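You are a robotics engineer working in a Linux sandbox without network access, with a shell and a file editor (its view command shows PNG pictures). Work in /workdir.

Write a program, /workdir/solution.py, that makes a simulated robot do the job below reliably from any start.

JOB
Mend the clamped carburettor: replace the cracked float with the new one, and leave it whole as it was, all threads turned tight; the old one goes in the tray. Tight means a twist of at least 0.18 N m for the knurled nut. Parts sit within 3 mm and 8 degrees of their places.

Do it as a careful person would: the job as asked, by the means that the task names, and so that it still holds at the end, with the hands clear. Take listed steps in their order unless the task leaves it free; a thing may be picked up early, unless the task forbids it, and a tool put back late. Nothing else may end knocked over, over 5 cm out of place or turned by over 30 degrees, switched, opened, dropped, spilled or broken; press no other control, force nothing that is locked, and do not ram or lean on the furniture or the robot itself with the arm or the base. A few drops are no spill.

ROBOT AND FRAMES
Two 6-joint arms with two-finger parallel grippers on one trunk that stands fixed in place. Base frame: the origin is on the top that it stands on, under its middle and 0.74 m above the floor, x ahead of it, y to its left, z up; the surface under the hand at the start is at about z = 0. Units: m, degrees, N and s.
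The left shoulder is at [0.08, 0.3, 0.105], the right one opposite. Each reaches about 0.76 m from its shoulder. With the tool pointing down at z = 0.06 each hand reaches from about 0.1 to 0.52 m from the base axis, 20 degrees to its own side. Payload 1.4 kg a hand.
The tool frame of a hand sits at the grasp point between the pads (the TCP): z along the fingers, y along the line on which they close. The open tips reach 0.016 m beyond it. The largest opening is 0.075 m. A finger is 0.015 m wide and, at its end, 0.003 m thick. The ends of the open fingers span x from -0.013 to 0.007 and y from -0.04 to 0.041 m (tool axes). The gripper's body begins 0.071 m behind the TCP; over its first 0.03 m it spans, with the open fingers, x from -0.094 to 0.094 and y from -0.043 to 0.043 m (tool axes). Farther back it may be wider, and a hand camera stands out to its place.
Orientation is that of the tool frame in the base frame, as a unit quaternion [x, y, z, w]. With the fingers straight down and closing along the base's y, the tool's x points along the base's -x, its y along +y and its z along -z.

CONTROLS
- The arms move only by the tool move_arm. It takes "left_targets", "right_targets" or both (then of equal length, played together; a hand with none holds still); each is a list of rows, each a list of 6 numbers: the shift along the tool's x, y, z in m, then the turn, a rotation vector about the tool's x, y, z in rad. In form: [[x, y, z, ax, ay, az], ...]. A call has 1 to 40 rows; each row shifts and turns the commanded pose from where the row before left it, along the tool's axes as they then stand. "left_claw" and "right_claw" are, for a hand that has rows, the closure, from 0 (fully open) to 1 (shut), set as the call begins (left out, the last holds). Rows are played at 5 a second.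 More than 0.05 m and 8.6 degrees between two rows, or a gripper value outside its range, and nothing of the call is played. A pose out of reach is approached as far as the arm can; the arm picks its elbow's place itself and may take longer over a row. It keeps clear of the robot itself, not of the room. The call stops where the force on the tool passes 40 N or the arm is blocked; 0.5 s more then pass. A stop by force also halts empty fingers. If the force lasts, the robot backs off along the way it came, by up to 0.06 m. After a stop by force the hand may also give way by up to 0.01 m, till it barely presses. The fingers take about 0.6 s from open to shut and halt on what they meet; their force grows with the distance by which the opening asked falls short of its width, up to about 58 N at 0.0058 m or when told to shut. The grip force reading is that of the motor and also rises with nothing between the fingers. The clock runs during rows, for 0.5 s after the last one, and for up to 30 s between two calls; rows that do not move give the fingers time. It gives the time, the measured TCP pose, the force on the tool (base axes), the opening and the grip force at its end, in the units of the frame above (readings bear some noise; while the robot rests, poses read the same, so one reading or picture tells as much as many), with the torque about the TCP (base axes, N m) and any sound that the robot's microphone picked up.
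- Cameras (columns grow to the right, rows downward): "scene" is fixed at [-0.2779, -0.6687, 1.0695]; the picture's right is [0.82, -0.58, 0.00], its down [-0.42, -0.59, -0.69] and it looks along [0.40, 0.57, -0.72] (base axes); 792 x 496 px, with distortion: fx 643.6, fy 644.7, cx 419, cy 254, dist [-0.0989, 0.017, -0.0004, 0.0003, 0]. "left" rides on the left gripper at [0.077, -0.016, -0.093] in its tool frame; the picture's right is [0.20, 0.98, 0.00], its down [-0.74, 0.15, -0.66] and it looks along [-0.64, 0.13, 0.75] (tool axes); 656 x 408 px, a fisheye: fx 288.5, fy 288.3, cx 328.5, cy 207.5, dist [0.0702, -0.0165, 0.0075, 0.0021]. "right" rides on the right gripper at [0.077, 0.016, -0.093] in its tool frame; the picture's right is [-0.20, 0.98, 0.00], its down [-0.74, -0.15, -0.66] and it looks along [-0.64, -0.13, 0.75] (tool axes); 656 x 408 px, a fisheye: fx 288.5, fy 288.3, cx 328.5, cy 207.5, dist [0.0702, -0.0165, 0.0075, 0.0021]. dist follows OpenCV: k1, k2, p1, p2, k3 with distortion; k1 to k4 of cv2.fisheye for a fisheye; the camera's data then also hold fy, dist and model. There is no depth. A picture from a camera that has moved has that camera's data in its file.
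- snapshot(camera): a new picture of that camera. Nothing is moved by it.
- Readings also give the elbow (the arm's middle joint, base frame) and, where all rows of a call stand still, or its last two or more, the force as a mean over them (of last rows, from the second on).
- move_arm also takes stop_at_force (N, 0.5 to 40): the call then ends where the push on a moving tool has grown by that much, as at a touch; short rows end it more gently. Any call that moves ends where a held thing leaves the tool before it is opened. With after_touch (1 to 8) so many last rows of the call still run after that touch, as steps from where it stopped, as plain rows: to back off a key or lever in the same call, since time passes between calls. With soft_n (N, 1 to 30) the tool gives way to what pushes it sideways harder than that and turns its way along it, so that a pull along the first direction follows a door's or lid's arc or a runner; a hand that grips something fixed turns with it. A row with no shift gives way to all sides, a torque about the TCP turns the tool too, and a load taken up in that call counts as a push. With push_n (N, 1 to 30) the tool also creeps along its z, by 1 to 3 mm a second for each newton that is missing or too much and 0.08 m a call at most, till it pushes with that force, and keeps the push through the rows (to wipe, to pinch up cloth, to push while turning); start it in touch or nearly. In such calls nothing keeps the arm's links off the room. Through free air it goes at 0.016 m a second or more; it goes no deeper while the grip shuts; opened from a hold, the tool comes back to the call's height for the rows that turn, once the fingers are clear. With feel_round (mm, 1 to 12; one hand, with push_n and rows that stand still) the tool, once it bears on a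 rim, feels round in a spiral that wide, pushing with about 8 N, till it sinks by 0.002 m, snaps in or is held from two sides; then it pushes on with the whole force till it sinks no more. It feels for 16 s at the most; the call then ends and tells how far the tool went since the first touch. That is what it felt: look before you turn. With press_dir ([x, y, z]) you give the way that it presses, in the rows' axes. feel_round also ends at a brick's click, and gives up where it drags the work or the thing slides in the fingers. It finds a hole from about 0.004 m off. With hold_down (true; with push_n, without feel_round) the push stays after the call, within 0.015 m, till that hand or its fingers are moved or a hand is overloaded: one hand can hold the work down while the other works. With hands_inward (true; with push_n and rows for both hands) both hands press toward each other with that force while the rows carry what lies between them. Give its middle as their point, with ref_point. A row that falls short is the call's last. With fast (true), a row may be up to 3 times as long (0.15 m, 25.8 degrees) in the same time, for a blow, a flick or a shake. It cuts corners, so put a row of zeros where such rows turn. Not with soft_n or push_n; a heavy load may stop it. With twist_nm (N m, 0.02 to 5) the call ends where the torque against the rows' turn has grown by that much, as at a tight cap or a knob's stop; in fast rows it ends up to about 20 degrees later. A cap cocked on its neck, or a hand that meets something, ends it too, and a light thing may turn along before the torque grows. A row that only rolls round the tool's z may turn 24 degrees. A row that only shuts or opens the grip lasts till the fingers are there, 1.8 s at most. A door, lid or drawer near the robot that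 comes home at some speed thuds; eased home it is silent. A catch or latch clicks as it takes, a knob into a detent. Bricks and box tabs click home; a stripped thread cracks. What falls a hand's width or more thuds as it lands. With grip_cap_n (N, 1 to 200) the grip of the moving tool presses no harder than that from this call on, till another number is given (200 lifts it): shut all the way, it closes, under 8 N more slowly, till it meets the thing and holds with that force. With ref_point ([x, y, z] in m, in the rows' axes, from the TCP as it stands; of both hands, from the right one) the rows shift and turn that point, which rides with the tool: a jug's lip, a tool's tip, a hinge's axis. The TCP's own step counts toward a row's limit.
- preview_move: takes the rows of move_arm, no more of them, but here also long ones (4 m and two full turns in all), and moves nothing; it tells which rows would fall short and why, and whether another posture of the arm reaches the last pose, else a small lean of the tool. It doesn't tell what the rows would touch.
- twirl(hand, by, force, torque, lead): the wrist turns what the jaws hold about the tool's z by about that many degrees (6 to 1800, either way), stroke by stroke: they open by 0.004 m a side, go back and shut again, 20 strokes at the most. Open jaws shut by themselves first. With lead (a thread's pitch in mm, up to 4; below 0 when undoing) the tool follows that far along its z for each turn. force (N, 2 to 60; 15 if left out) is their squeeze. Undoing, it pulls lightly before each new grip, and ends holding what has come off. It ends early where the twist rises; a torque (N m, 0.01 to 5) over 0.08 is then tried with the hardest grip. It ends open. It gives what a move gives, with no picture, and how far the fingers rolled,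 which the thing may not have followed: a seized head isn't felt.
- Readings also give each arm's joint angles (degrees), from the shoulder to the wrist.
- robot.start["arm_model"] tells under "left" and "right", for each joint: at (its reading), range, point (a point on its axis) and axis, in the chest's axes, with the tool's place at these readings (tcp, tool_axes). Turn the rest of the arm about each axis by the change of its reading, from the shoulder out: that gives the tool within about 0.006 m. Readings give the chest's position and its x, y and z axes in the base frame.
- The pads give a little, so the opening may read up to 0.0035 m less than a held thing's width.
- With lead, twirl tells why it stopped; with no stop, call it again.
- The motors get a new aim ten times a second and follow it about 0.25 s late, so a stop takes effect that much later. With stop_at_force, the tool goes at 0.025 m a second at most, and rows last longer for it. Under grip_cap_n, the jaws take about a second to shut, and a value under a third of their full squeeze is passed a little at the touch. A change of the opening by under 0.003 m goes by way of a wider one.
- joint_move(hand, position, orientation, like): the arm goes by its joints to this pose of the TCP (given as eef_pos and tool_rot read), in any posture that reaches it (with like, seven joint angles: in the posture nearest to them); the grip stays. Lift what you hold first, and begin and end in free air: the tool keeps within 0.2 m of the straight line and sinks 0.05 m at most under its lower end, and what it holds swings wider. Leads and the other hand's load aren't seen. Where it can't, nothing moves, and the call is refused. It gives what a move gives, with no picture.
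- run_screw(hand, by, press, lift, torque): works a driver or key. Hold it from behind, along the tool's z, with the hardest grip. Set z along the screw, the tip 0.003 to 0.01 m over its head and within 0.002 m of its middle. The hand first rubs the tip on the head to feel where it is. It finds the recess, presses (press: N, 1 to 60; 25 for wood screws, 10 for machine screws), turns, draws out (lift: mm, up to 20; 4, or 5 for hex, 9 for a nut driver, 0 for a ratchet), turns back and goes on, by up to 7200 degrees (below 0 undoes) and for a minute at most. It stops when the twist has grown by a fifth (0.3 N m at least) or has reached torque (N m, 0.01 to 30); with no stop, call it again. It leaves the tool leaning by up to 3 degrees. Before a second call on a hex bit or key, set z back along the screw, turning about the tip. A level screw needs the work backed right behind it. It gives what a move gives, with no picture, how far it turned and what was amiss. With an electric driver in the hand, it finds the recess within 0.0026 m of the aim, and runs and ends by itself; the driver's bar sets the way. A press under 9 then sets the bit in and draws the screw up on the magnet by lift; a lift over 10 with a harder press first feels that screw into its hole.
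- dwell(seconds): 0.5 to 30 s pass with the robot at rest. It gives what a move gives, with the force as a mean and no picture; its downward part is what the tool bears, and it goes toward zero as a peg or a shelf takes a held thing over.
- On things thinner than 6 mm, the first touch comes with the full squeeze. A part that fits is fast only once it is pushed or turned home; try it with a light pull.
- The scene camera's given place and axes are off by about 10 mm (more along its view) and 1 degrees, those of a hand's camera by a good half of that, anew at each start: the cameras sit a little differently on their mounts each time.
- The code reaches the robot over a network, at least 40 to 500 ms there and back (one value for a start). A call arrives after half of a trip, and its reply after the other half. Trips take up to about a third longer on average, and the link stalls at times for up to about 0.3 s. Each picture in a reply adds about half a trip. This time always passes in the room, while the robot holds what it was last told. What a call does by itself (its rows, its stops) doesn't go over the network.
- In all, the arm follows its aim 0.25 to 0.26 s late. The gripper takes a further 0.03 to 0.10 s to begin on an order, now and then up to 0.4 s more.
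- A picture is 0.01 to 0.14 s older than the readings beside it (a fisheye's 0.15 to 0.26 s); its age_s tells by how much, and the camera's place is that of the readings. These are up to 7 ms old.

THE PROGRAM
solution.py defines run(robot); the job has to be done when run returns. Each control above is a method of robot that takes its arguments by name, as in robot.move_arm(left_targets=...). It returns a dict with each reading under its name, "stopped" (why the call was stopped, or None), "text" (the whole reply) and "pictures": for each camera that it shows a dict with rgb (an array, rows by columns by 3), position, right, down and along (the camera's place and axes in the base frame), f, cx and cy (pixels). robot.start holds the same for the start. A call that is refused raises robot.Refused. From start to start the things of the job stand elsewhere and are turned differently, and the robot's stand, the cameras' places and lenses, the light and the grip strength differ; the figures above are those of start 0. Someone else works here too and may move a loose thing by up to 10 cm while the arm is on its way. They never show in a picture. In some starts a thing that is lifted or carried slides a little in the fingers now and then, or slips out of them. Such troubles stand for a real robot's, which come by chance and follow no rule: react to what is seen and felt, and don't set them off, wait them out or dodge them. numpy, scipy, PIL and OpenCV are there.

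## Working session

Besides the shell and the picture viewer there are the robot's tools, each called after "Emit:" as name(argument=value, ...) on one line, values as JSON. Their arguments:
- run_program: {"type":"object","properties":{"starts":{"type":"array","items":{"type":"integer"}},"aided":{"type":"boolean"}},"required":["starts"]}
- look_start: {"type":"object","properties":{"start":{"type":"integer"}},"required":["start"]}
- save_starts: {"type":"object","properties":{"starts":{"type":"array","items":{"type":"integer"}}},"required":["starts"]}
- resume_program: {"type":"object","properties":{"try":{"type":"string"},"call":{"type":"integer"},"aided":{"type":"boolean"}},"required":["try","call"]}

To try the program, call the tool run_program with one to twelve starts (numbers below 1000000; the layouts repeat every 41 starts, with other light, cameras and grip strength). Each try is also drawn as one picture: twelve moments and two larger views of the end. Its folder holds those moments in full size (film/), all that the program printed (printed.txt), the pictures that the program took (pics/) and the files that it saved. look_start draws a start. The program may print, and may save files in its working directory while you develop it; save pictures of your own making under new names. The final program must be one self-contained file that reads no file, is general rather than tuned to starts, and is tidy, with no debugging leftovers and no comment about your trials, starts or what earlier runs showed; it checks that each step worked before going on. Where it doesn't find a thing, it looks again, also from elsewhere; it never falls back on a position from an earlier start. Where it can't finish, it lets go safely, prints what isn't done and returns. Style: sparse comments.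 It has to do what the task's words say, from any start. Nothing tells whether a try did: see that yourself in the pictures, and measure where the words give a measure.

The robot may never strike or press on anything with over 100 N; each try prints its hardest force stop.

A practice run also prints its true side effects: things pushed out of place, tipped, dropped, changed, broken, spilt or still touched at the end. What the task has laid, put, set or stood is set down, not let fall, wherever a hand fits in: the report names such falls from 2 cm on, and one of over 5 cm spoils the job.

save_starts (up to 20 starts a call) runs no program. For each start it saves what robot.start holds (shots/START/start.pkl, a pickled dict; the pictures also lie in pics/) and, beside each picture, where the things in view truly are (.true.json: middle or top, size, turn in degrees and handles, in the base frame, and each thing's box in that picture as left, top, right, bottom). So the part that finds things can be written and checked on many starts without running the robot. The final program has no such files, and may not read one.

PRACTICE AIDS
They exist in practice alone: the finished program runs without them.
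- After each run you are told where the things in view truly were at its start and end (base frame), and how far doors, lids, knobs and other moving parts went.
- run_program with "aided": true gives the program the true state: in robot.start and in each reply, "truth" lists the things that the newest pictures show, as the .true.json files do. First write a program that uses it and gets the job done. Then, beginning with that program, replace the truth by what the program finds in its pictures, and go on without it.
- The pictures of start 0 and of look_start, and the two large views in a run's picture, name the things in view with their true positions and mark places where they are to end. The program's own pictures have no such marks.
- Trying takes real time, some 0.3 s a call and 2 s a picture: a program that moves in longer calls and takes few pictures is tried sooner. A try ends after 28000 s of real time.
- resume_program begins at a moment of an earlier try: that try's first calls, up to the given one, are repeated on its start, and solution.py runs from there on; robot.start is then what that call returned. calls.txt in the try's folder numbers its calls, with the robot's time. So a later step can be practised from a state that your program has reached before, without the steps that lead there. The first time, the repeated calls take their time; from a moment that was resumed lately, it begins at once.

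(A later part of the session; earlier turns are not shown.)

View /tmp/m.png

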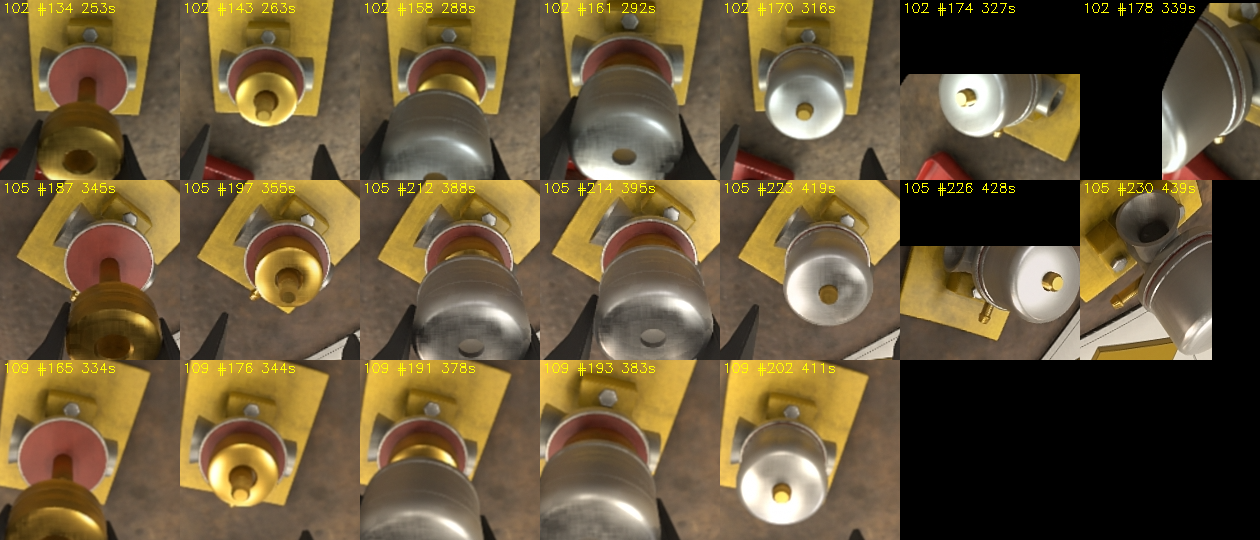

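```bash
cd /workdir; grep -n -E '#|"""' solution.py | cut -c1-170; grep -n -E 'open\(|truth|pickle|imwrite|imread|print\(' solution.py | cut -c1-170; grep -n -E '^(import|from) ' solution.py
```

```text
1:"""Replace the float of the clamped carburettor.
5:"""
20:    """A step went wrong, and may be tried again."""
24:    """An arm did not get where it was sent."""
28:    """The job cannot be carried on."""
31:# ---------------------------------------------------------------- geometry
87:    """Tool pose with the fingers down and the camera looking along yaw; a tilt swings the fingers that way."""
100:    """How far an axis leans from upright towards a heading."""
131:    """Steps through some poses, without those that would stand still."""
136:    """Points of a solid of revolution, from (radius, height) pairs in mm."""
146:# ---------------------------------------------------------------- pictures
154:    """A picture with its lens, its place (T) and a few colour channels."""
226:        """Evenly spaced points along a polyline, with their normals in the picture."""
246:        """Offset and strength of the best edge along each normal; one-valued channels must fall outward."""
269:        """How well the picture's edges, of whatever contrast, run across these normals; from -1 to 1."""
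283:    """Pose (T, in the camera's frame) at which a model's edges lie on those of a picture."""
344:# ---------------------------------------------------------------- shapes
346:# A finger's silhouette in mm: along the tool's x, outward from the pad, along the tool's z.
364:    """Edges of both fingers; far is the side (+1 or -1 along y) of the one farther from the camera."""
383:# ---------------------------------------------------------------- searching
386:    """Pairs of points just inside and just outside a level rectangle (mm)."""
394:    """Such pairs round a drum that is seen from +x, with the heights of its near and far outline."""
406:    """How well a pattern of contrasts shows at each of many places on a floor, from -1 to 1."""
423:    """The best few (score, pose) of a pattern among the places."""
435:    """Of some (score, place), those with more than some score that have no better one close by."""
444:    """The places of the best two among some (score, pose)."""
470:# Ways in which the top of a fallen part may point.
477:    """A round loose part; its frame stands at the middle of its underside."""
514:        """The model with the rims of the part's ends, which stand out more from the bench than its sides do."""
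520:        """How well a fit's edges show, less what speaks against it in the colour, grain and shine of what it outlines."""
539:        """Likely (score, centre) of the part standing at some places."""
543:        """Likely (score, centre) of the fallen part, from how its edges and colour show round some places."""
567:        """Fits of the part round a likely centre: upright, or also upside down and on its side once it has fallen."""
579:        """Fits of the part leaning any way, round some likely centres."""
586:        """Which way the top of a fitted part points; only its dark hole tells the ends of a blind nut apart."""
620:    """Edges of the carburettor with these parts on it (float, cup, nut), from the top down."""
640:# ---------------------------------------------------------------- arms
643:# How far each joint lags, going forward and going back; the shoulder lags more the farther it leans out.
649:    """Kinematics of one arm, from the robot's own model."""
672:        """Joint readings for a tool pose; at a joint's limit the tool leans rather than miss the point."""
695:        """Like solve, but from scratch."""
704:    """One arm with its camera. Poses are true ones: the joint readings plus their offsets."""
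735:        """How far the load leans away from the camera when the fingers point straight down."""
739:        """Note a load that lay at a true pose as the fingers closed; they centre it and set it square to the pads."""
747:        """The camera's place on the hand, from where it sees the open fingers."""
759:        """Joint offsets with which the last sighting of the carburettor fits this pose of it."""
764:        """Note that the camera sees the carburettor at this pose."""
774:        """How far the tool would fall short of a pose, as an angle."""
779:        """How often the hand has found no way to a part at this place."""
783:        """Whether the robot itself finds nothing of its own in the way through some true poses."""
792:        """Command reported poses as they are. False if the robot ended the move early."""
817:        """Turn about the tool's own axis; clockwise from above counts positive."""
821:        """Pass through true poses, with each joint's command led by its friction."""
845:        """Stop pressing on whatever the tool touches."""
849:        """Tie the commanded pose to a known one again where it is in doubt; only in free air."""
857:        """Close the fingers, and tell whether they met something of the part's width."""
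866:# ---------------------------------------------------------------- the bench
869:# An outline seen from close by lies a little inside the true one, so the part seems farther off than it is.
874:# The mast between the arms leans backward: middle, radius and top of some drums that hold it.
876:# Points on a finger, and on the gripper's body and camera, in the tool frame.
888:    """Where things are known or thought to be, and how to move among them."""
900:        """Least distance of some points from each of the things that stand about."""
915:        """How far each of some points lies outside the leaflet."""
931:        """How much speaks against some tool poses at one place; under 4 is good."""
941:        """Strain and heading of the best way for this arm to work at a place from straight above."""
968:        """Ways to rise, swing round the arm's base over everything but the leaflet, and come down; the best first."""
995:        """Note the leaflet, the tray and the carburettor's likely places in a picture of the scene camera."""
1029:        """A pose from which the hand's camera has a good view round a place."""
1042:        """Bring a hand to one place after another to look from: over the hints first, then all over the bench."""
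1059:        # The plate alone leaves the tilt uncertain, and the top may then settle on wrong edges.
1072:        """Put the carburettor where the arms' sightings of it ask for the least joint offsets."""
1096:        """Find the carburettor, correct the scene camera by it, and find the other things."""
1110:        """Look at the carburettor, and correct the arm's offsets by it."""
1135:        """Measure how far a part stands over its seat; False if it is not seen on the carburettor."""
1145:        """Measure how the load sits in the fingers, where it may have slid, and mask it in the view."""
1155:        """True pose of a loose part near a place, or None; a fit that bears out an earlier finding counts for more."""
1194:        """True pose of a part that has fallen on top of the carburettor, or None."""
1215:        """Find a part that is not where it was, or whose place is not yet known."""
1229:        """Look for the tray from where the hand is; the view if it shows."""
1252:        """Note where the bench below the camera shows sharp edges."""
1258:        """How cluttered the bench looks round some places, from 0 to 1."""
1263:        """A clear place on the bench, near the carburettor, where these arms can work, or the first can tilt its hand."""
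1284:# ---------------------------------------------------------------- handling
1292:    """By how many quarter turns a load of this pitch is off upright once a tilting hand has laid it down."""
1297:    """Tool pose with the pads well over the middle of a part, and the fingertips clear of its floor."""
1306:    """A grasp pose drawn back till the fingertips are a gap away from the part."""
1311:    """Taking parts up and setting them down."""
1314:        """Tool pose that holds the load upright, with its underside at a place."""
1318:        """Tool pose that lays the load on a floor or the bench, as near to upright as the hand can tilt it."""
1328:        """The arms that can work on the carburettor, the nearer one first; only that one can turn all the way round."""
1333:        """The arms that can work at a place on the bench, the better one first."""
1339:        """Look from above at the part on top of the carburettor; if it is not there, it has fallen."""
1357:        """Come down over a part that lies at a true pose, and close on it."""
1376:        """The best grasp across a part's round side."""
1432:        """Lower the load till it stands; False if something holds it up well above the goal."""
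1441:            # A slack grip lets a load that stands on its edge settle flat.
1447:        """Let go of the load and take it from the other side; the open fingers keep it from rolling away."""
1465:        """Set the load down within reach of these arms; where it is held askew, tip it upright by quarter turns."""
1498:        """Get a part square into the hand of one of these arms, by way of the bench if need be."""
1514:        """Bring the load over the stud from a little higher up; gives the point that was aimed at."""
1526:        """Feel for the hole in a spiral, bearing lightly on the stud."""
1533:        """Slide a part down over the stud; entry is its height where its hole meets the stud's top."""
1555:# ---------------------------------------------------------------- the job
1573:        """Measure the nut's height, and bring the open fingers round it."""
1586:        """Turn the nut (way +1 screws it on); after each stroke, yields whether it went all the way."""
1602:        """Pull lightly on the nut, and tell whether it follows."""
1621:        """Set the nut on the stud and give it its first turn."""
1640:        """Screw the nut on with a light grip, which slips before the thread can come to harm."""
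1649:        """Turn on in small steps till three readings running show the twist, over what a free nut takes."""
1673:        """Look whether the cracked float lies in the tray."""
1738:        """Look once more at the nut, and take the hands away."""
1747:        """Open the fingers where they are shut on no load. What slipped out near the carburettor may lie on it."""
1756:        """Set down what is held, and take the hands away."""
1660:        print(f'The nut took a twist of {np.mean(readings):.2f} N m.')
1774:            print(f'Trying again: {setback}.')
1784:            print(f'Stopped: {reason}. Not done: ' + '; '.join(name for name, _ in STEPS[done:]) + '.')
1788:    print('Done.')
6:from contextlib import suppress
7:from itertools import product
9:import cv2
10:import numpy as np
11:from scipy.optimize import least_squares
12:from scipy.spatial.transform import Rotation
```

Emit:
run_program(starts=[110,111,112,113,114,115,116,117,118,119,120,121], aided=false)

```text
start 110: the program ran to its end; ended at 471 s after 236 calls; force stops 0; side effects: none; picture: runs/047_start110/film.png
truly, at the start (base frame, m): clamped carburettor middle [0.123, 0.116, 0.053], turned -67.0 degrees; new float middle [0.284, 0.206, 0.011], turned -127.0 degrees; float cup middle [0.123, 0.116, 0.083], turned -67.0 degrees; knurled nut middle [0.123, 0.116, 0.107], turned -67.0 degrees; scrap top [0.287, -0.011, 0.004], turned 6.0 degrees; idle screw middle [0.483, -0.252, 0.079], turned to 180.0 degrees (shut 0.0, open 540.0); choke knob middle [0.448, -0.218, 0.054], slid to 0.0 (shut 0.0, open 0.013); throttle lever middle [0.47, -0.243, 0.047], turned to -0.0 degrees (shut 0.0, open 75.0); carburettor leaflet middle [0.431, 0.331, 0.133],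 turned -89.0 degrees; stripped carburettor middle [0.493, -0.208, 0.046], turned -70.0 degrees; oily cotton waste middle [0.367, -0.134, 0.016]; big screwdriver middle [0.307, -0.361, 0.013], turned 33.0 degrees; jet needle middle [0.57, -0.289, 0.001], turned -44.0 degrees; fallen leaf middle [0.484, -0.452, 0.001], turned -120.0 degrees; float bowl middle [0.572, -0.396, 0.02], turned -48.0 degrees; bowl screw middle [0.51, -0.089, 0.003], turned 72.0 degrees
truly, at the end (base frame, m): clamped carburettor middle [0.123, 0.116, 0.053], turned -67.0 degrees; float cup middle [0.123, 0.116, 0.083], turned 115.0 degrees; knurled nut middle [0.123, 0.116, 0.107], turned -85.0 degrees; cracked float middle [0.29, -0.011, 0.015], turned -49.0 degrees; scrap top [0.287, -0.011, 0.004], turned 6.0 degrees; big screwdriver middle [0.307, -0.361, 0.013], turned 33.0 degrees; sweet wrapper middle [0.233, 0.559, 0.0], its own corners [[0.211, 0.556, 0.0], [0.249, 0.545, 0.0], [0.255, 0.562, 0.0], [0.216, 0.574, 0.0]], 100% lying open; carburettor leaflet middle [0.431, 0.331, 0.133], turned -89.0 degrees; choke knob middle [0.448, -0.218, 0.054], slid to 0.0 (shut 0.0, open 0.013); idle screw middle [0.483, -0.252, 0.079], turned to 180.0 degrees (shut 0.0, open 540.0); throttle lever middle [0.47, -0.243, 0.047], turned to -0.0 degrees (shut 0.0, open 75.0); oily cotton waste middle [0.367, -0.134, 0.016]; pilot jet middle [0.495, -0.215, 0.083], turned -70.0 degrees; fallen leaf middle [0.02, 0.73, 0.002], turned 153.0 degrees; stripped carburettor middle [0.493, -0.208, 0.046], turned -70.0 degrees; float pin middle [0.553, -0.324, 0.001], turned -37.0 degrees
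truly, parts that move: idle screw turns from 0 (shut) to 540 (open) degrees: 180 at the start, 180 to 180 on the way, 180 at the end; choke knob slides from 0 (shut) to 13 (open) mm: 0 at the start, 0 to 0 on the way, 0 at the end; throttle lever turns from 0 (shut) to 75 (open) degrees: -0 at the start, -0 to -0 on the way, -0 at the end
The nut took a twist of 0.38 N m.
Done.

start 111: the program ran to its end; ended at 491 s after 256 calls; force stops 0; side effects: none; picture: runs/047_start111/film.png
truly, at the start (base frame, m): clamped carburettor middle [0.203, -0.036, 0.053], turned -116.0 degrees; new float middle [0.244, 0.274, 0.011], turned -76.0 degrees; float cup middle [0.203, -0.036, 0.083], turned -116.0 degrees; knurled nut middle [0.203, -0.036, 0.107], turned -116.0 degrees; choke knob middle [0.448, -0.318, 0.054], slid to 0.0 (shut 0.0, open 0.013); pilot jet middle [0.495, -0.315, 0.083], turned -70.0 degrees; idle screw middle [0.483, -0.352, 0.079], turned to 180.0 degrees (shut 0.0, open 540.0); throttle lever middle [0.47, -0.343, 0.047], turned to -0.0 degrees (shut 0.0, open 75.0); carburettor leaflet middle [0.417, 0.239, 0.133], turned -89.0 degrees; oily cotton waste middle [0.367, -0.234, 0.016]; stripped carburettor middle [0.493, -0.308, 0.046], turned -70.0 degrees; bowl screw middle [0.51, -0.189, 0.003], turned 72.0 degrees; bowl screw middle [0.56, -0.237, 0.003], turned 9.0 degrees; twin float middle [0.554, -0.201, 0.009], turned -67.0 degrees; plunger nut middle [0.528, -0.164, 0.006], turned -125.0 degrees; pebble middle [0.212, 0.447, 0.002], turned -40.0 degrees
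truly, at the end (base frame, m): clamped carburettor middle [0.203, -0.036, 0.053], turned -116.0 degrees; new float middle [0.203, -0.035, 0.077], turned -59.0 degrees; knurled nut middle [0.203, -0.036, 0.107], turned -165.0 degrees; cracked float middle [0.201, -0.224, 0.015], turned 151.0 degrees; scrap top [0.2, -0.221, 0.004], turned -80.0 degrees; sweet wrapper middle [0.233, 0.459, 0.0], its own corners [[0.211, 0.456, 0.0], [0.249, 0.445, 0.0], [0.255, 0.462, 0.0], [0.216, 0.474, 0.0]], 100% lying open; big screwdriver middle [0.307, -0.461, 0.013], turned 33.0 degrees; tray middle [0.2, -0.221, 0.012], turned -80.0 degrees; carburettor leaflet middle [0.417, 0.239, 0.133], turned -89.0 degrees; oily cotton waste middle [0.367, -0.234, 0.016]; choke knob middle [0.448, -0.318, 0.054], slid to 0.0 (shut 0.0, open 0.013); fallen leaf middle [0.02, 0.63, 0.002], turned 153.0 degrees; throttle lever middle [0.47, -0.343, 0.047], turned to -0.0 degrees (shut 0.0, open 75.0); idle screw middle [0.483, -0.352, 0.079], turned to 180.0 degrees (shut 0.0, open 540.0); pilot jet middle [0.495, -0.315, 0.083], turned -70.0 degrees; stripped carburettor middle [0.493, -0.308, 0.046], turned -70.0 degrees
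truly, parts that move: choke knob slides from 0 (shut) to 13 (open) mm: 0 at the start, 0 to 0 on the way, 0 at the end; idle screw turns from 0 (shut) to 540 (open) degrees: 180 at the start, 180 to 180 on the way, 180 at the end; throttle lever turns from 0 (shut) to 75 (open) degrees: -0 at the start, -0 to -0 on the way, -0 at the end
The nut took a twist of 0.39 N m.
Done.

start 112: the program ran to its end; ended at 1588 s after 555 calls; force stops 0; side effects: none; picture: runs/047_start112/film.png
truly, at the start (base frame, m): clamped carburettor middle [0.163, 0.093, 0.053], turned -109.0 degrees; new float middle [0.274, 0.069, 0.011], turned -179.0 degrees; float cup middle [0.163, 0.093, 0.083], turned -109.0 degrees; knurled nut middle [0.163, 0.093, 0.107], turned -109.0 degrees; scrap top [0.182, -0.131, 0.004], turned -102.0 degrees; idle screw middle [0.483, -0.252, 0.079], turned to 180.0 degrees (shut 0.0, open 540.0); choke knob middle [0.448, -0.218, 0.054], slid to 0.0 (shut 0.0, open 0.013); throttle lever middle [0.47, -0.243, 0.047], turned to -0.0 degrees (shut 0.0, open 75.0); carburettor leaflet middle [0.421, 0.321, 0.133], turned -89.0 degrees; stripped carburettor middle [0.493, -0.208, 0.046], turned -70.0 degrees; oily cotton waste middle [0.367, -0.134, 0.016]; float pin middle [0.553, -0.324, 0.001], turned -37.0 degrees; jet needle middle [0.57, -0.289, 0.001], turned -44.0 degrees; big screwdriver middle [0.307, -0.361, 0.013], turned 33.0 degrees; fallen leaf middle [0.484, -0.452, 0.001], turned -120.0 degrees; float bowl middle [0.572, -0.396, 0.02], turned -48.0 degrees
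truly, at the end (base frame, m): clamped carburettor middle [0.163, 0.093, 0.053], turned -109.0 degrees; new float middle [0.274, 0.069, 0.011], turned -179.0 degrees; float cup middle [0.162, 0.093, 0.083], turned -109.0 degrees; knurled nut middle [0.2, 0.127, 0.018], turned -79.0 degrees; big screwdriver middle [0.307, -0.361, 0.013], turned 33.0 degrees; sweet wrapper middle [0.233, 0.559, 0.0], its own corners [[0.211, 0.556, 0.0], [0.249, 0.545, 0.0], [0.255, 0.562, 0.0], [0.216, 0.574, 0.0]], 100% lying open; carburettor leaflet middle [0.421, 0.321, 0.133], turned -89.0 degrees; tray middle [0.182, -0.131, 0.012], turned -102.0 degrees; fallen leaf middle [0.484, -0.452, 0.001], turned -120.0 degrees; choke knob middle [0.448, -0.218, 0.054], slid to 0.0 (shut 0.0, open 0.013); idle screw middle [0.483, -0.252, 0.079], turned to 180.0 degrees (shut 0.0, open 540.0); throttle lever middle [0.47, -0.243, 0.047], turned to -0.0 degrees (shut 0.0, open 75.0); oily cotton waste middle [0.367, -0.134, 0.016]; pilot jet middle [0.495, -0.215, 0.083], turned -70.0 degrees; stripped carburettor middle [0.493, -0.208, 0.046], turned -70.0 degrees; fallen leaf middle [0.552, -0.488, 0.001], turned -95.0 degrees
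truly, parts that move: idle screw turns from 0 (shut) to 540 (open) degrees: 180 at the start, 180 to 180 on the way, 180 at the end; choke knob slides from 0 (shut) to 13 (open) mm: 0 at the start, 0 to 0 on the way, 0 at the end; throttle lever turns from 0 (shut) to 75 (open) degrees: -0 at the start, -0 to -0 on the way, -0 at the end
Trying again: the nut slipped from the fingers.
Trying again: the nut was not seen where it had been.
Trying again: the nut was not seen where it had been.
Trying again: the nut was not seen where it had been.
Trying again: the nut was not seen where it had been.
Trying again: the nut was not seen where it had been.
Trying again: the nut was not seen where it had been.
Stopped: the nut is nowhere to be seen. Not done: unscrew the nut; lift off the cup; put the cracked float in the tray; fit the new float; fit the cup; screw the nut tight; check the work.

start 113: the program ran to its end; ended at 514 s after 256 calls; force stops 0; side effects: none; picture: runs/047_start113/film.png
truly, at the start (base frame, m): clamped carburettor middle [0.235, -0.012, 0.053], turned -69.0 degrees; new float middle [0.209, 0.153, 0.011], turned -27.0 degrees; float cup middle [0.235, -0.012, 0.083], turned -69.0 degrees; knurled nut middle [0.235, -0.012, 0.107], turned -69.0 degrees; choke knob middle [0.448, -0.318, 0.054], slid to 0.0 (shut 0.0, open 0.013); pilot jet middle [0.495, -0.315, 0.083], turned -70.0 degrees; idle screw middle [0.483, -0.352, 0.079], turned to 180.0 degrees (shut 0.0, open 540.0); throttle lever middle [0.47, -0.343, 0.047], turned to -0.0 degrees (shut 0.0, open 75.0); stripped carburettor middle [0.493, -0.308, 0.046], turned -70.0 degrees; oily cotton waste middle [0.367, -0.234, 0.016]; carburettor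 leaflet middle [0.427, 0.216, 0.133], turned -89.0 degrees; bowl screw middle [0.51, -0.189, 0.003], turned 72.0 degrees; twin float middle [0.554, -0.201, 0.009], turned -67.0 degrees; plunger nut middle [0.528, -0.164, 0.006], turned -125.0 degrees; pebble middle [0.212, 0.447, 0.002], turned -40.0 degrees; sweet wrapper middle [0.233, 0.459, 0.0], its own corners [[0.211, 0.456, 0.0], [0.249, 0.445, 0.0], [0.255, 0.462, 0.0], [0.216, 0.474, 0.0]], 100% lying open
truly, at the end (base frame, m): clamped carburettor middle [0.235, -0.012, 0.053], turned -69.0 degrees; float cup middle [0.235, -0.012, 0.083], turned 87.0 degrees; knurled nut middle [0.235, -0.012, 0.107], turned -56.0 degrees; cracked float middle [0.181, -0.239, 0.015], turned -165.0 degrees; scrap top [0.18, -0.238, 0.004], turned -74.0 degrees; sweet wrapper middle [0.233, 0.459, 0.0], its own corners [[0.211, 0.456, 0.0], [0.249, 0.445, 0.0], [0.255, 0.462, 0.0], [0.216, 0.474, 0.0]], 100% lying open; big screwdriver middle [0.307, -0.461, 0.013], turned 33.0 degrees; tray middle [0.18, -0.238, 0.012], turned -74.0 degrees; oily cotton waste middle [0.367, -0.234, 0.016]; carburettor leaflet middle [0.427, 0.216, 0.133], turned -89.0 degrees; choke knob middle [0.448, -0.318, 0.054], slid to 0.0 (shut 0.0, open 0.013); fallen leaf middle [0.02, 0.63, 0.002], turned 153.0 degrees; throttle lever middle [0.47, -0.343, 0.047], turned to -0.0 degrees (shut 0.0, open 75.0); idle screw middle [0.483, -0.352, 0.079], turned to 180.0 degrees (shut 0.0, open 540.0); pilot jet middle [0.495, -0.315, 0.083], turned -70.0 degrees; stripped carburettor middle [0.493, -0.308, 0.046], turned -70.0 degrees
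truly, parts that move: choke knob slides from 0 (shut) to 13 (open) mm: 0 at the start, 0 to 0 on the way, 0 at the end; idle screw turns from 0 (shut) to 540 (open) degrees: 180 at the start, 180 to 180 on the way, 180 at the end; throttle lever turns from 0 (shut) to 75 (open) degrees: -0 at the start, -0 to -0 on the way, -0 at the end
The nut took a twist of 0.36 N m.
Done.

start 114: the program ran to its end; ended at 535 s after 254 calls; force stops 1, the hardest at 40 N; side effects: none; picture: runs/047_start114/film.png
truly, at the start (base frame, m): clamped carburettor middle [0.22, 0.013, 0.053], turned -74.0 degrees; new float middle [0.172, 0.251, 0.011], turned 132.0 degrees; float cup middle [0.22, 0.013, 0.083], turned -74.0 degrees; knurled nut middle [0.22, 0.013, 0.107], turned -74.0 degrees; scrap top [0.171, -0.241, 0.004], turned -94.0 degrees; choke knob middle [0.448, -0.318, 0.054], slid to 0.0 (shut 0.0, open 0.013); pilot jet middle [0.495, -0.315, 0.083], turned -70.0 degrees; idle screw middle [0.483, -0.352, 0.079], turned to 180.0 degrees (shut 0.0, open 540.0); throttle lever middle [0.47, -0.343, 0.047], turned to -0.0 degrees (shut 0.0, open 75.0); stripped carburettor middle [0.493, -0.308, 0.046], turned -70.0 degrees; oily cotton waste middle [0.367, -0.234, 0.016]; carburettor leaflet middle [0.433, 0.266, 0.133], turned -96.0 degrees; bowl screw middle [0.51, -0.189, 0.003], turned 72.0 degrees; bowl screw middle [0.56, -0.237, 0.003], turned 9.0 degrees; twin float middle [0.554, -0.201, 0.009], turned -67.0 degrees; plunger nut middle [0.528, -0.164, 0.006], turned -125.0 degrees
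truly, at the end (base frame, m): clamped carburettor middle [0.22, 0.012, 0.053], turned -73.0 degrees; float cup middle [0.22, 0.013, 0.083], turned -138.0 degrees; knurled nut middle [0.22, 0.012, 0.107], turned 63.0 degrees; cracked float middle [0.171, -0.24, 0.015], turned -109.0 degrees; scrap top [0.171, -0.241, 0.004], turned -94.0 degrees; big screwdriver middle [0.307, -0.461, 0.013], turned 33.0 degrees; tray middle [0.171, -0.241, 0.012], turned -94.0 degrees; oily cotton waste middle [0.367, -0.234, 0.016]; carburettor leaflet middle [0.433, 0.266, 0.133], turned -96.0 degrees; choke knob middle [0.448, -0.318, 0.054], slid to 0.0 (shut 0.0, open 0.013); throttle lever middle [0.47, -0.343, 0.047], turned to -0.0 degrees (shut 0.0, open 75.0); idle screw middle [0.483, -0.352, 0.079], turned to 180.0 degrees (shut 0.0, open 540.0); fallen leaf middle [0.02, 0.63, 0.002], turned 153.0 degrees; pilot jet middle [0.495, -0.315, 0.083], turned -70.0 degrees; stripped carburettor middle [0.493, -0.308, 0.046], turned -70.0 degrees; fallen leaf middle [0.484, -0.552, 0.001], turned -120.0 degrees
truly, parts that move: choke knob slides from 0 (shut) to 13 (open) mm: 0 at the start, 0 to 0 on the way, 0 at the end; idle screw turns from 0 (shut) to 540 (open) degrees: 180 at the start, 180 to 180 on the way, 180 at the end; throttle lever turns from 0 (shut) to 75 (open) degrees: -0 at the start, -0 to -0 on the way, -0 at the end
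Trying again: the hand was held up at the nut.
The nut took a twist of 0.38 N m.
Done.

start 115: the program ran to its end; ended at 696 s after 251 calls; force stops 0; side effects: none; picture: runs/047_start115/film.png
truly, at the start (base frame, m): clamped carburettor middle [0.218, 0.063, 0.053], turned -103.0 degrees; new float middle [0.185, 0.211, 0.011], turned 118.0 degrees; float cup middle [0.218, 0.063, 0.083], turned -103.0 degrees; knurled nut middle [0.218, 0.063, 0.107], turned -103.0 degrees; scrap top [0.194, -0.137, 0.004], turned -85.0 degrees; idle screw middle [0.483, -0.252, 0.079], turned to 180.0 degrees (shut 0.0, open 540.0); choke knob middle [0.448, -0.218, 0.054], slid to 0.0 (shut 0.0, open 0.013); throttle lever middle [0.47, -0.243, 0.047], turned to -0.0 degrees (shut 0.0, open 75.0); carburettor leaflet middle [0.42, 0.345, 0.133], turned -89.0 degrees; stripped carburettor middle [0.493, -0.208, 0.046], turned -70.0 degrees; oily cotton waste middle [0.367, -0.134, 0.016]; float pin middle [0.553, -0.324, 0.001], turned -37.0 degrees; jet needle middle [0.57, -0.289, 0.001], turned -44.0 degrees; big screwdriver middle [0.307, -0.361, 0.013], turned 33.0 degrees; fallen leaf middle [0.484, -0.452, 0.001], turned -120.0 degrees; float bowl middle [0.572, -0.396, 0.02], turned -48.0 degrees
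truly, at the end (base frame, m): clamped carburettor middle [0.217, 0.063, 0.053], turned -103.0 degrees; new float middle [0.185, 0.211, 0.011], turned 118.0 degrees; float cup middle [0.216, 0.062, 0.083], turned -103.0 degrees; knurled nut middle [0.237, 0.116, 0.023], turned 136.0 degrees; scrap top [0.194, -0.137, 0.004], turned -85.0 degrees; big screwdriver middle [0.307, -0.361, 0.013], turned 33.0 degrees; sweet wrapper middle [0.233, 0.559, 0.0], its own corners [[0.211, 0.556, 0.0], [0.249, 0.545, 0.0], [0.255, 0.562, 0.0], [0.216, 0.574, 0.0]], 100% lying open; carburettor leaflet middle [0.42, 0.345, 0.133], turned -89.0 degrees; tray middle [0.194, -0.137, 0.012], turned -85.0 degrees; choke knob middle [0.448, -0.218, 0.054], slid to 0.0 (shut 0.0, open 0.013); idle screw middle [0.483, -0.252, 0.079], turned to 180.0 degrees (shut 0.0, open 540.0); throttle lever middle [0.47, -0.243, 0.047], turned to -0.0 degrees (shut 0.0, open 75.0); oily cotton waste middle [0.367, -0.134, 0.016]; pilot jet middle [0.495, -0.215, 0.083], turned -70.0 degrees; stripped carburettor middle [0.493, -0.208, 0.046], turned -70.0 degrees; fallen leaf middle [0.552, -0.488, 0.001], turned -95.0 degrees
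truly, parts that move: idle screw turns from 0 (shut) to 540 (open) degrees: 180 at the start, 180 to 180 on the way, 180 at the end; choke knob slides from 0 (shut) to 13 (open) mm: 0 at the start, 0 to 0 on the way, 0 at the end; throttle lever turns from 0 (shut) to 75 (open) degrees: -0 at the start, -0 to -0 on the way, -0 at the end
Trying again: the nut slipped from the fingers.
Trying again: the nut was not seen where it had been.
Stopped: the nut is nowhere to be seen. Not done: unscrew the nut; lift off the cup; put the cracked float in the tray; fit the new float; fit the cup; screw the nut tight; check the work.

start 116: the program ran to its end; ended at 565 s after 240 calls; force stops 0; side effects: none; picture: runs/047_start116/film.png
truly, at the start (base frame, m): clamped carburettor middle [0.169, 0.028, 0.053], turned -124.0 degrees; new float middle [0.254, 0.196, 0.011], turned -94.0 degrees; float cup middle [0.169, 0.028, 0.083], turned -124.0 degrees; knurled nut middle [0.169, 0.028, 0.107], turned -124.0 degrees; choke knob middle [0.448, -0.318, 0.054], slid to 0.0 (shut 0.0, open 0.013); pilot jet middle [0.495, -0.315, 0.083], turned -70.0 degrees; idle screw middle [0.483, -0.352, 0.079], turned to 180.0 degrees (shut 0.0, open 540.0); throttle lever middle [0.47, -0.343, 0.047], turned to -0.0 degrees (shut 0.0, open 75.0); oily cotton waste middle [0.367, -0.234, 0.016]; stripped carburettor middle [0.493, -0.308, 0.046], turned -70.0 degrees; carburettor leaflet middle [0.431, 0.225, 0.133], turned -81.0 degrees; bowl screw middle [0.51, -0.189, 0.003], turned 72.0 degrees; bowl screw middle [0.56, -0.237, 0.003], turned 9.0 degrees; twin float middle [0.554, -0.201, 0.009], turned -67.0 degrees; plunger nut middle [0.528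, -0.164, 0.006], turned -125.0 degrees; pebble middle [0.212, 0.447, 0.002], turned -40.0 degrees
truly, at the end (base frame, m): clamped carburettor middle [0.169, 0.028, 0.053], turned -124.0 degrees; float cup middle [0.169, 0.028, 0.083], turned -95.0 degrees; knurled nut middle [0.169, 0.028, 0.107], turned -130.0 degrees; cracked float middle [0.194, -0.212, 0.015], turned -75.0 degrees; scrap top [0.194, -0.213, 0.004], turned -72.0 degrees; sweet wrapper middle [0.233, 0.459, 0.0], its own corners [[0.211, 0.456, 0.0], [0.249, 0.445, 0.0], [0.255, 0.462, 0.0], [0.216, 0.474, 0.0]], 100% lying open; big screwdriver middle [0.307, -0.461, 0.013], turned 33.0 degrees; tray middle [0.194, -0.213, 0.012], turned -72.0 degrees; oily cotton waste middle [0.367, -0.234, 0.016]; choke knob middle [0.448, -0.318, 0.054], slid to 0.0 (shut 0.0, open 0.013); carburettor leaflet middle [0.431, 0.225, 0.133], turned -81.0 degrees; throttle lever middle [0.47, -0.343, 0.047], turned to -0.0 degrees (shut 0.0, open 75.0); idle screw middle [0.483, -0.352, 0.079], turned to 180.0 degrees (shut 0.0, open 540.0); fallen leaf middle [0.02, 0.63, 0.002], turned 153.0 degrees; pilot jet middle [0.495, -0.315, 0.083], turned -70.0 degrees; stripped carburettor middle [0.493, -0.308, 0.046], turned -70.0 degrees
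truly, parts that move: choke knob slides from 0 (shut) to 13 (open) mm: 0 at the start, 0 to 0 on the way, 0 at the end; idle screw turns from 0 (shut) to 540 (open) degrees: 180 at the start, 180 to 180 on the way, 180 at the end; throttle lever turns from 0 (shut) to 75 (open) degrees: -0 at the start, -0 to -0 on the way, -0 at the end
The nut took a twist of 0.38 N m.
Done.

start 117: the program ran to its end; ended at 467 s after 245 calls; force stops 0; side effects: none; picture: runs/047_start117/film.png
truly, at the start (base frame, m): clamped carburettor middle [0.091, 0.145, 0.053], turned -98.0 degrees; new float middle [0.196, 0.103, 0.011], turned 135.0 degrees; float cup middle [0.091, 0.145, 0.083], turned -98.0 degrees; knurled nut middle [0.091, 0.145, 0.107], turned -98.0 degrees; scrap top [0.247, -0.124, 0.004], turned -175.0 degrees; choke knob middle [0.448, -0.318, 0.054], slid to 0.0 (shut 0.0, open 0.013); pilot jet middle [0.495, -0.315, 0.083], turned -70.0 degrees; carburettor leaflet middle [0.411, 0.254, 0.133], turned -91.0 degrees; idle screw middle [0.483, -0.352, 0.079], turned to 180.0 degrees (shut 0.0, open 540.0); throttle lever middle [0.47, -0.343, 0.047], turned to -0.0 degrees (shut 0.0, open 75.0); oily cotton waste middle [0.367, -0.234, 0.016]; stripped carburettor middle [0.493, -0.308, 0.046], turned -70.0 degrees; bowl screw middle [0.51, -0.189, 0.003], turned 72.0 degrees; bowl screw middle [0.56, -0.237, 0.003], turned 9.0 degrees; twin float middle [0.554, -0.201, 0.009], turned -67.0 degrees; plunger nut middle [0.528, -0.164, 0.006], turned -125.0 degrees
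truly, at the end (base frame, m): clamped carburettor middle [0.091, 0.145, 0.053], turned -98.0 degrees; float cup middle [0.092, 0.144, 0.083], turned -15.0 degrees; knurled nut middle [0.091, 0.145, 0.107], turned -99.0 degrees; cracked float middle [0.245, -0.129, 0.015], turned -148.0 degrees; scrap top [0.247, -0.124, 0.004], turned -175.0 degrees; sweet wrapper middle [0.233, 0.459, 0.0], its own corners [[0.211, 0.456, 0.0], [0.249, 0.445, 0.0], [0.255, 0.462, 0.0], [0.216, 0.474, 0.0]], 100% lying open; big screwdriver middle [0.307, -0.461, 0.013], turned 33.0 degrees; carburettor leaflet middle [0.411, 0.254, 0.133], turned -91.0 degrees; oily cotton waste middle [0.367, -0.234, 0.016]; choke knob middle [0.448, -0.318, 0.054], slid to 0.0 (shut 0.0, open 0.013); throttle lever middle [0.47, -0.343, 0.047], turned to -0.0 degrees (shut 0.0, open 75.0); idle screw middle [0.483, -0.352, 0.079], turned to 180.0 degrees (shut 0.0, open 540.0); tray middle [0.247, -0.124, 0.012], turned -175.0 degrees; pilot jet middle [0.495, -0.315, 0.083], turned -70.0 degrees; stripped carburettor middle [0.493, -0.308, 0.046], turned -70.0 degrees; fallen leaf middle [0.484, -0.552, 0.001], turned -120.0 degrees
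truly, parts that move: choke knob slides from 0 (shut) to 13 (open) mm: 0 at the start, 0 to 0 on the way, 0 at the end; idle screw turns from 0 (shut) to 540 (open) degrees: 180 at the start, 180 to 180 on the way, 180 at the end; throttle lever turns from 0 (shut) to 75 (open) degrees: -0 at the start, -0 to -0 on the way, -0 at the end
Trying again: the cup has been moved.
The nut took a twist of 0.35 N m.
Done.

start 118: the program ran to its end; ended at 443 s after 224 calls; force stops 0; side effects: none; picture: runs/047_start118/film.png
truly, at the start (base frame, m): clamped carburettor middle [0.21, 0.124, 0.053], turned -137.0 degrees; new float middle [0.228, -0.003, 0.011], turned -134.0 degrees; float cup middle [0.21, 0.124, 0.083], turned -137.0 degrees; knurled nut middle [0.21, 0.124, 0.107], turned -137.0 degrees; scrap top [0.213, -0.138, 0.004], turned -55.0 degrees; idle screw middle [0.483, -0.252, 0.079], turned to 180.0 degrees (shut 0.0, open 540.0); choke knob middle [0.448, -0.218, 0.054], slid to 0.0 (shut 0.0, open 0.013); throttle lever middle [0.47, -0.243, 0.047], turned to -0.0 degrees (shut 0.0, open 75.0); carburettor leaflet middle [0.414, 0.369, 0.133], turned -87.0 degrees; stripped carburettor middle [0.493, -0.208, 0.046], turned -70.0 degrees; oily cotton waste middle [0.367, -0.134, 0.016]; float pin middle [0.553, -0.324, 0.001], turned -37.0 degrees; jet needle middle [0.57, -0.289, 0.001], turned -44.0 degrees; big screwdriver middle [0.307, -0.361, 0.013], turned 33.0 degrees; fallen leaf middle [0.484, -0.452, 0.001], turned -120.0 degrees; float bowl middle [0.572, -0.396, 0.02], turned -48.0 degrees
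truly, at the end (base frame, m): clamped carburettor middle [0.21, 0.124, 0.053], turned -137.0 degrees; float cup middle [0.21, 0.125, 0.083], turned -136.0 degrees; knurled nut middle [0.21, 0.124, 0.107], turned 44.0 degrees; cracked float middle [0.216, -0.136, 0.015], turned -97.0 degrees; scrap top [0.213, -0.138, 0.004], turned -55.0 degrees; big screwdriver middle [0.307, -0.361, 0.013], turned 33.0 degrees; pebble middle [0.212, 0.547, 0.002], turned -40.0 degrees; sweet wrapper middle [0.233, 0.559, 0.0], its own corners [[0.211, 0.556, 0.0], [0.249, 0.545, 0.0], [0.255, 0.562, 0.0], [0.216, 0.574, 0.0]], 100% lying open; carburettor leaflet middle [0.414, 0.369, 0.133], turned -87.0 degrees; tray middle [0.213, -0.138, 0.012], turned -55.0 degrees; choke knob middle [0.448, -0.218, 0.054], slid to 0.0 (shut 0.0, open 0.013); fallen leaf middle [0.484, -0.452, 0.001], turned -120.0 degrees; idle screw middle [0.483, -0.252, 0.079], turned to 180.0 degrees (shut 0.0, open 540.0); throttle lever middle [0.47, -0.243, 0.047], turned to -0.0 degrees (shut 0.0, open 75.0); oily cotton waste middle [0.367, -0.134, 0.016]; pilot jet middle [0.495, -0.215, 0.083], turned -70.0 degrees
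truly, parts that move: idle screw turns from 0 (shut) to 540 (open) degrees: 180 at the start, 180 to 180 on the way, 180 at the end; choke knob slides from 0 (shut) to 13 (open) mm: 0 at the start, 0 to 0 on the way, 0 at the end; throttle lever turns from 0 (shut) to 75 (open) degrees: -0 at the start, -0 to -0 on the way, -0 at the end
The nut took a twist of 0.34 N m.
Done.

start 119: the program ran to its end; ended at 483 s after 242 calls; force stops 0; side effects: none; picture: runs/047_start119/film.png
truly, at the start (base frame, m): clamped carburettor middle [0.139, 0.115, 0.053], turned -108.0 degrees; new float middle [0.235, -0.011, 0.011], turned -28.0 degrees; float cup middle [0.139, 0.115, 0.083], turned -108.0 degrees; knurled nut middle [0.139, 0.115, 0.107], turned -108.0 degrees; scrap top [0.18, -0.136, 0.004], turned -89.0 degrees; idle screw middle [0.483, -0.252, 0.079], turned to 180.0 degrees (shut 0.0, open 540.0); choke knob middle [0.448, -0.218, 0.054], slid to 0.0 (shut 0.0, open 0.013); throttle lever middle [0.47, -0.243, 0.047], turned to -0.0 degrees (shut 0.0, open 75.0); pebble middle [0.212, 0.547, 0.002], turned -40.0 degrees; stripped carburettor middle [0.493, -0.208, 0.046], turned -70.0 degrees; sweet wrapper middle [0.233, 0.559, 0.0], its own corners [[0.211, 0.556, 0.0], [0.249, 0.545, 0.0], [0.255, 0.562, 0.0], [0.216, 0.574, 0.0]], 100% lying open; carburettor leaflet middle [0.373, 0.312, 0.133], turned -89.0 degrees; oily cotton waste middle [0.367, -0.134, 0.016]; float pin middle [0.553, -0.324, 0.001], turned -37.0 degrees; jet needle middle [0.57, -0.289, 0.001], turned -44.0 degrees; big screwdriver middle [0.307, -0.361, 0.013], turned 33.0 degrees
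truly, at the end (base frame, m): clamped carburettor middle [0.139, 0.115, 0.053], turned -108.0 degrees; float cup middle [0.14, 0.115, 0.083], turned -103.0 degrees; knurled nut middle [0.139, 0.115, 0.107], turned 139.0 degrees; big screwdriver middle [0.307, -0.361, 0.013], turned 33.0 degrees; carburettor leaflet middle [0.373, 0.312, 0.133], turned -89.0 degrees; sweet wrapper middle [0.233, 0.559, 0.0], its own corners [[0.211, 0.556, 0.0], [0.249, 0.545, 0.0], [0.255, 0.562, 0.0], [0.216, 0.574, 0.0]], 100% lying open; tray middle [0.18, -0.136, 0.012], turned -89.0 degrees; choke knob middle [0.448, -0.218, 0.054], slid to 0.0 (shut 0.0, open 0.013); idle screw middle [0.483, -0.252, 0.079], turned to 180.0 degrees (shut 0.0, open 540.0); throttle lever middle [0.47, -0.243, 0.047], turned to -0.0 degrees (shut 0.0, open 75.0); oily cotton waste middle [0.367, -0.134, 0.016]; pilot jet middle [0.495, -0.215, 0.083], turned -70.0 degrees; stripped carburettor middle [0.493, -0.208, 0.046], turned -70.0 degrees; float pin middle [0.553, -0.324, 0.001], turned -37.0 degrees; float bowl middle [0.572, -0.396, 0.02], turned -48.0 degrees; jet needle middle [0.57, -0.289, 0.001], turned -44.0 degrees
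truly, parts that move: idle screw turns from 0 (shut) to 540 (open) degrees: 180 at the start, 180 to 180 on the way, 180 at the end; choke knob slides from 0 (shut) to 13 (open) mm: 0 at the start, 0 to 0 on the way, 0 at the end; throttle lever turns from 0 (shut) to 75 (open) degrees: -0 at the start, -0 to -0 on the way, -0 at the end
The nut took a twist of 0.36 N m.
Done.

start 120: the program ran to its end; ended at 467 s after 233 calls; force stops 0; side effects: none; picture: runs/047_start120/film.png
truly, at the start (base frame, m): clamped carburettor middle [0.159, 0.072, 0.053], turned -74.0 degrees; new float middle [0.281, 0.308, 0.011], turned 149.0 degrees; float cup middle [0.159, 0.072, 0.083], turned -74.0 degrees; knurled nut middle [0.159, 0.072, 0.107], turned -74.0 degrees; scrap top [0.179, -0.129, 0.004], turned -120.0 degrees; idle screw middle [0.483, -0.252, 0.079], turned to 180.0 degrees (shut 0.0, open 540.0); choke knob middle [0.448, -0.218, 0.054], slid to 0.0 (shut 0.0, open 0.013); throttle lever middle [0.47, -0.243, 0.047], turned to -0.0 degrees (shut 0.0, open 75.0); carburettor leaflet middle [0.429, 0.325, 0.133], turned -90.0 degrees; stripped carburettor middle [0.493, -0.208, 0.046], turned -70.0 degrees; oily cotton waste middle [0.367, -0.134, 0.016]; float pin middle [0.553, -0.324, 0.001], turned -37.0 degrees; jet needle middle [0.57, -0.289, 0.001], turned -44.0 degrees; big screwdriver middle [0.307, -0.361, 0.013], turned 33.0 degrees; fallen leaf middle [0.484, -0.452, 0.001], turned -120.0 degrees; float bowl middle [0.572, -0.396, 0.02], turned -48.0 degrees
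truly, at the end (base frame, m): clamped carburettor middle [0.159, 0.072, 0.053], turned -74.0 degrees; float cup middle [0.159, 0.072, 0.083], turned -73.0 degrees; knurled nut middle [0.159, 0.072, 0.107], turned 99.0 degrees; cracked float middle [0.182, -0.129, 0.015], turned -23.0 degrees; scrap top [0.179, -0.129, 0.004], turned -120.0 degrees; big screwdriver middle [0.307, -0.361, 0.013], turned 33.0 degrees; sweet wrapper middle [0.233, 0.559, 0.0], its own corners [[0.211, 0.556, 0.0], [0.249, 0.545, 0.0], [0.255, 0.562, 0.0], [0.216, 0.574, 0.0]], 100% lying open; carburettor leaflet middle [0.429, 0.325, 0.133], turned -90.0 degrees; tray middle [0.179, -0.129, 0.012], turned -120.0 degrees; choke knob middle [0.448, -0.218, 0.054], slid to 0.0 (shut 0.0, open 0.013); idle screw middle [0.483, -0.252, 0.079], turned to 180.0 degrees (shut 0.0, open 540.0); throttle lever middle [0.47, -0.243, 0.047], turned to -0.0 degrees (shut 0.0, open 75.0); oily cotton waste middle [0.367, -0.134, 0.016]; pilot jet middle [0.495, -0.215, 0.083], turned -70.0 degrees; stripped carburettor middle [0.493, -0.208, 0.046], turned -70.0 degrees; fallen leaf middle [0.02, 0.73, 0.002], turned 153.0 degrees
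truly, parts that move: idle screw turns from 0 (shut) to 540 (open) degrees: 180 at the start, 180 to 180 on the way, 180 at the end; choke knob slides from 0 (shut) to 13 (open) mm: 0 at the start, 0 to 0 on the way, 0 at the end; throttle lever turns from 0 (shut) to 75 (open) degrees: -0 at the start, -0 to -0 on the way, -0 at the end
The nut took a twist of 0.38 N m.
Done.

start 121: the program ran to its end; ended at 573 s after 287 calls; force stops 0; side effects: none; picture: runs/047_start121/film.png
truly, at the start (base frame, m): clamped carburettor middle [0.132, 0.159, 0.053], turned -157.0 degrees; new float middle [0.254, 0.181, 0.011], turned -31.0 degrees; float cup middle [0.132, 0.159, 0.083], turned -157.0 degrees; knurled nut middle [0.132, 0.159, 0.107], turned -157.0 degrees; scrap top [0.198, -0.109, 0.004], turned -77.0 degrees; idle screw middle [0.483, -0.252, 0.079], turned to 180.0 degrees (shut 0.0, open 540.0); choke knob middle [0.448, -0.218, 0.054], slid to 0.0 (shut 0.0, open 0.013); throttle lever middle [0.47, -0.243, 0.047], turned to -0.0 degrees (shut 0.0, open 75.0); carburettor leaflet middle [0.43, 0.337, 0.133], turned -92.0 degrees; stripped carburettor middle [0.493, -0.208, 0.046], turned -70.0 degrees; oily cotton waste middle [0.367, -0.134, 0.016]; jet needle middle [0.57, -0.289, 0.001], turned -44.0 degrees; big screwdriver middle [0.307, -0.361, 0.013], turned 33.0 degrees; fallen leaf middle [0.484, -0.452, 0.001], turned -120.0 degrees; float bowl middle [0.572, -0.396, 0.02], turned -48.0 degrees; bowl screw middle [0.51, -0.089, 0.003], turned 72.0 degrees
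truly, at the end (base frame, m): clamped carburettor middle [0.132, 0.159, 0.053], turned -157.0 degrees; float cup middle [0.132, 0.159, 0.083], turned -21.0 degrees; knurled nut middle [0.132, 0.159, 0.107], turned -179.0 degrees; cracked float middle [0.198, -0.11, 0.015], turned -175.0 degrees; scrap top [0.198, -0.109, 0.004], turned -77.0 degrees; big screwdriver middle [0.307, -0.361, 0.013], turned 33.0 degrees; carburettor leaflet middle [0.43, 0.337, 0.133], turned -92.0 degrees; tray middle [0.198, -0.109, 0.012], turned -77.0 degrees; choke knob middle [0.448, -0.218, 0.054], slid to 0.0 (shut 0.0, open 0.013); fallen leaf middle [0.484, -0.452, 0.001], turned -120.0 degrees; idle screw middle [0.483, -0.252, 0.079], turned to 180.0 degrees (shut 0.0, open 540.0); throttle lever middle [0.47, -0.243, 0.047], turned to -0.0 degrees (shut 0.0, open 75.0); oily cotton waste middle [0.367, -0.134, 0.016]; pilot jet middle [0.495, -0.215, 0.083], turned -70.0 degrees; stripped carburettor middle [0.493, -0.208, 0.046], turned -70.0 degrees; fallen leaf middle [0.02, 0.73, 0.002], turned 153.0 degrees
truly, parts that move: idle screw turns from 0 (shut) to 540 (open) degrees: 180 at the start, 180 to 180 on the way, 180 at the end; choke knob slides from 0 (shut) to 13 (open) mm: 0 at the start, 0 to 0 on the way, 0 at the end; throttle lever turns from 0 (shut) to 75 (open) degrees: -0 at the start, -0 to -0 on the way, -0 at the end
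Trying again: the cup has been moved.
Trying again: the nut slipped from the fingers.
The nut took a twist of 0.37 N m.
Done.
```

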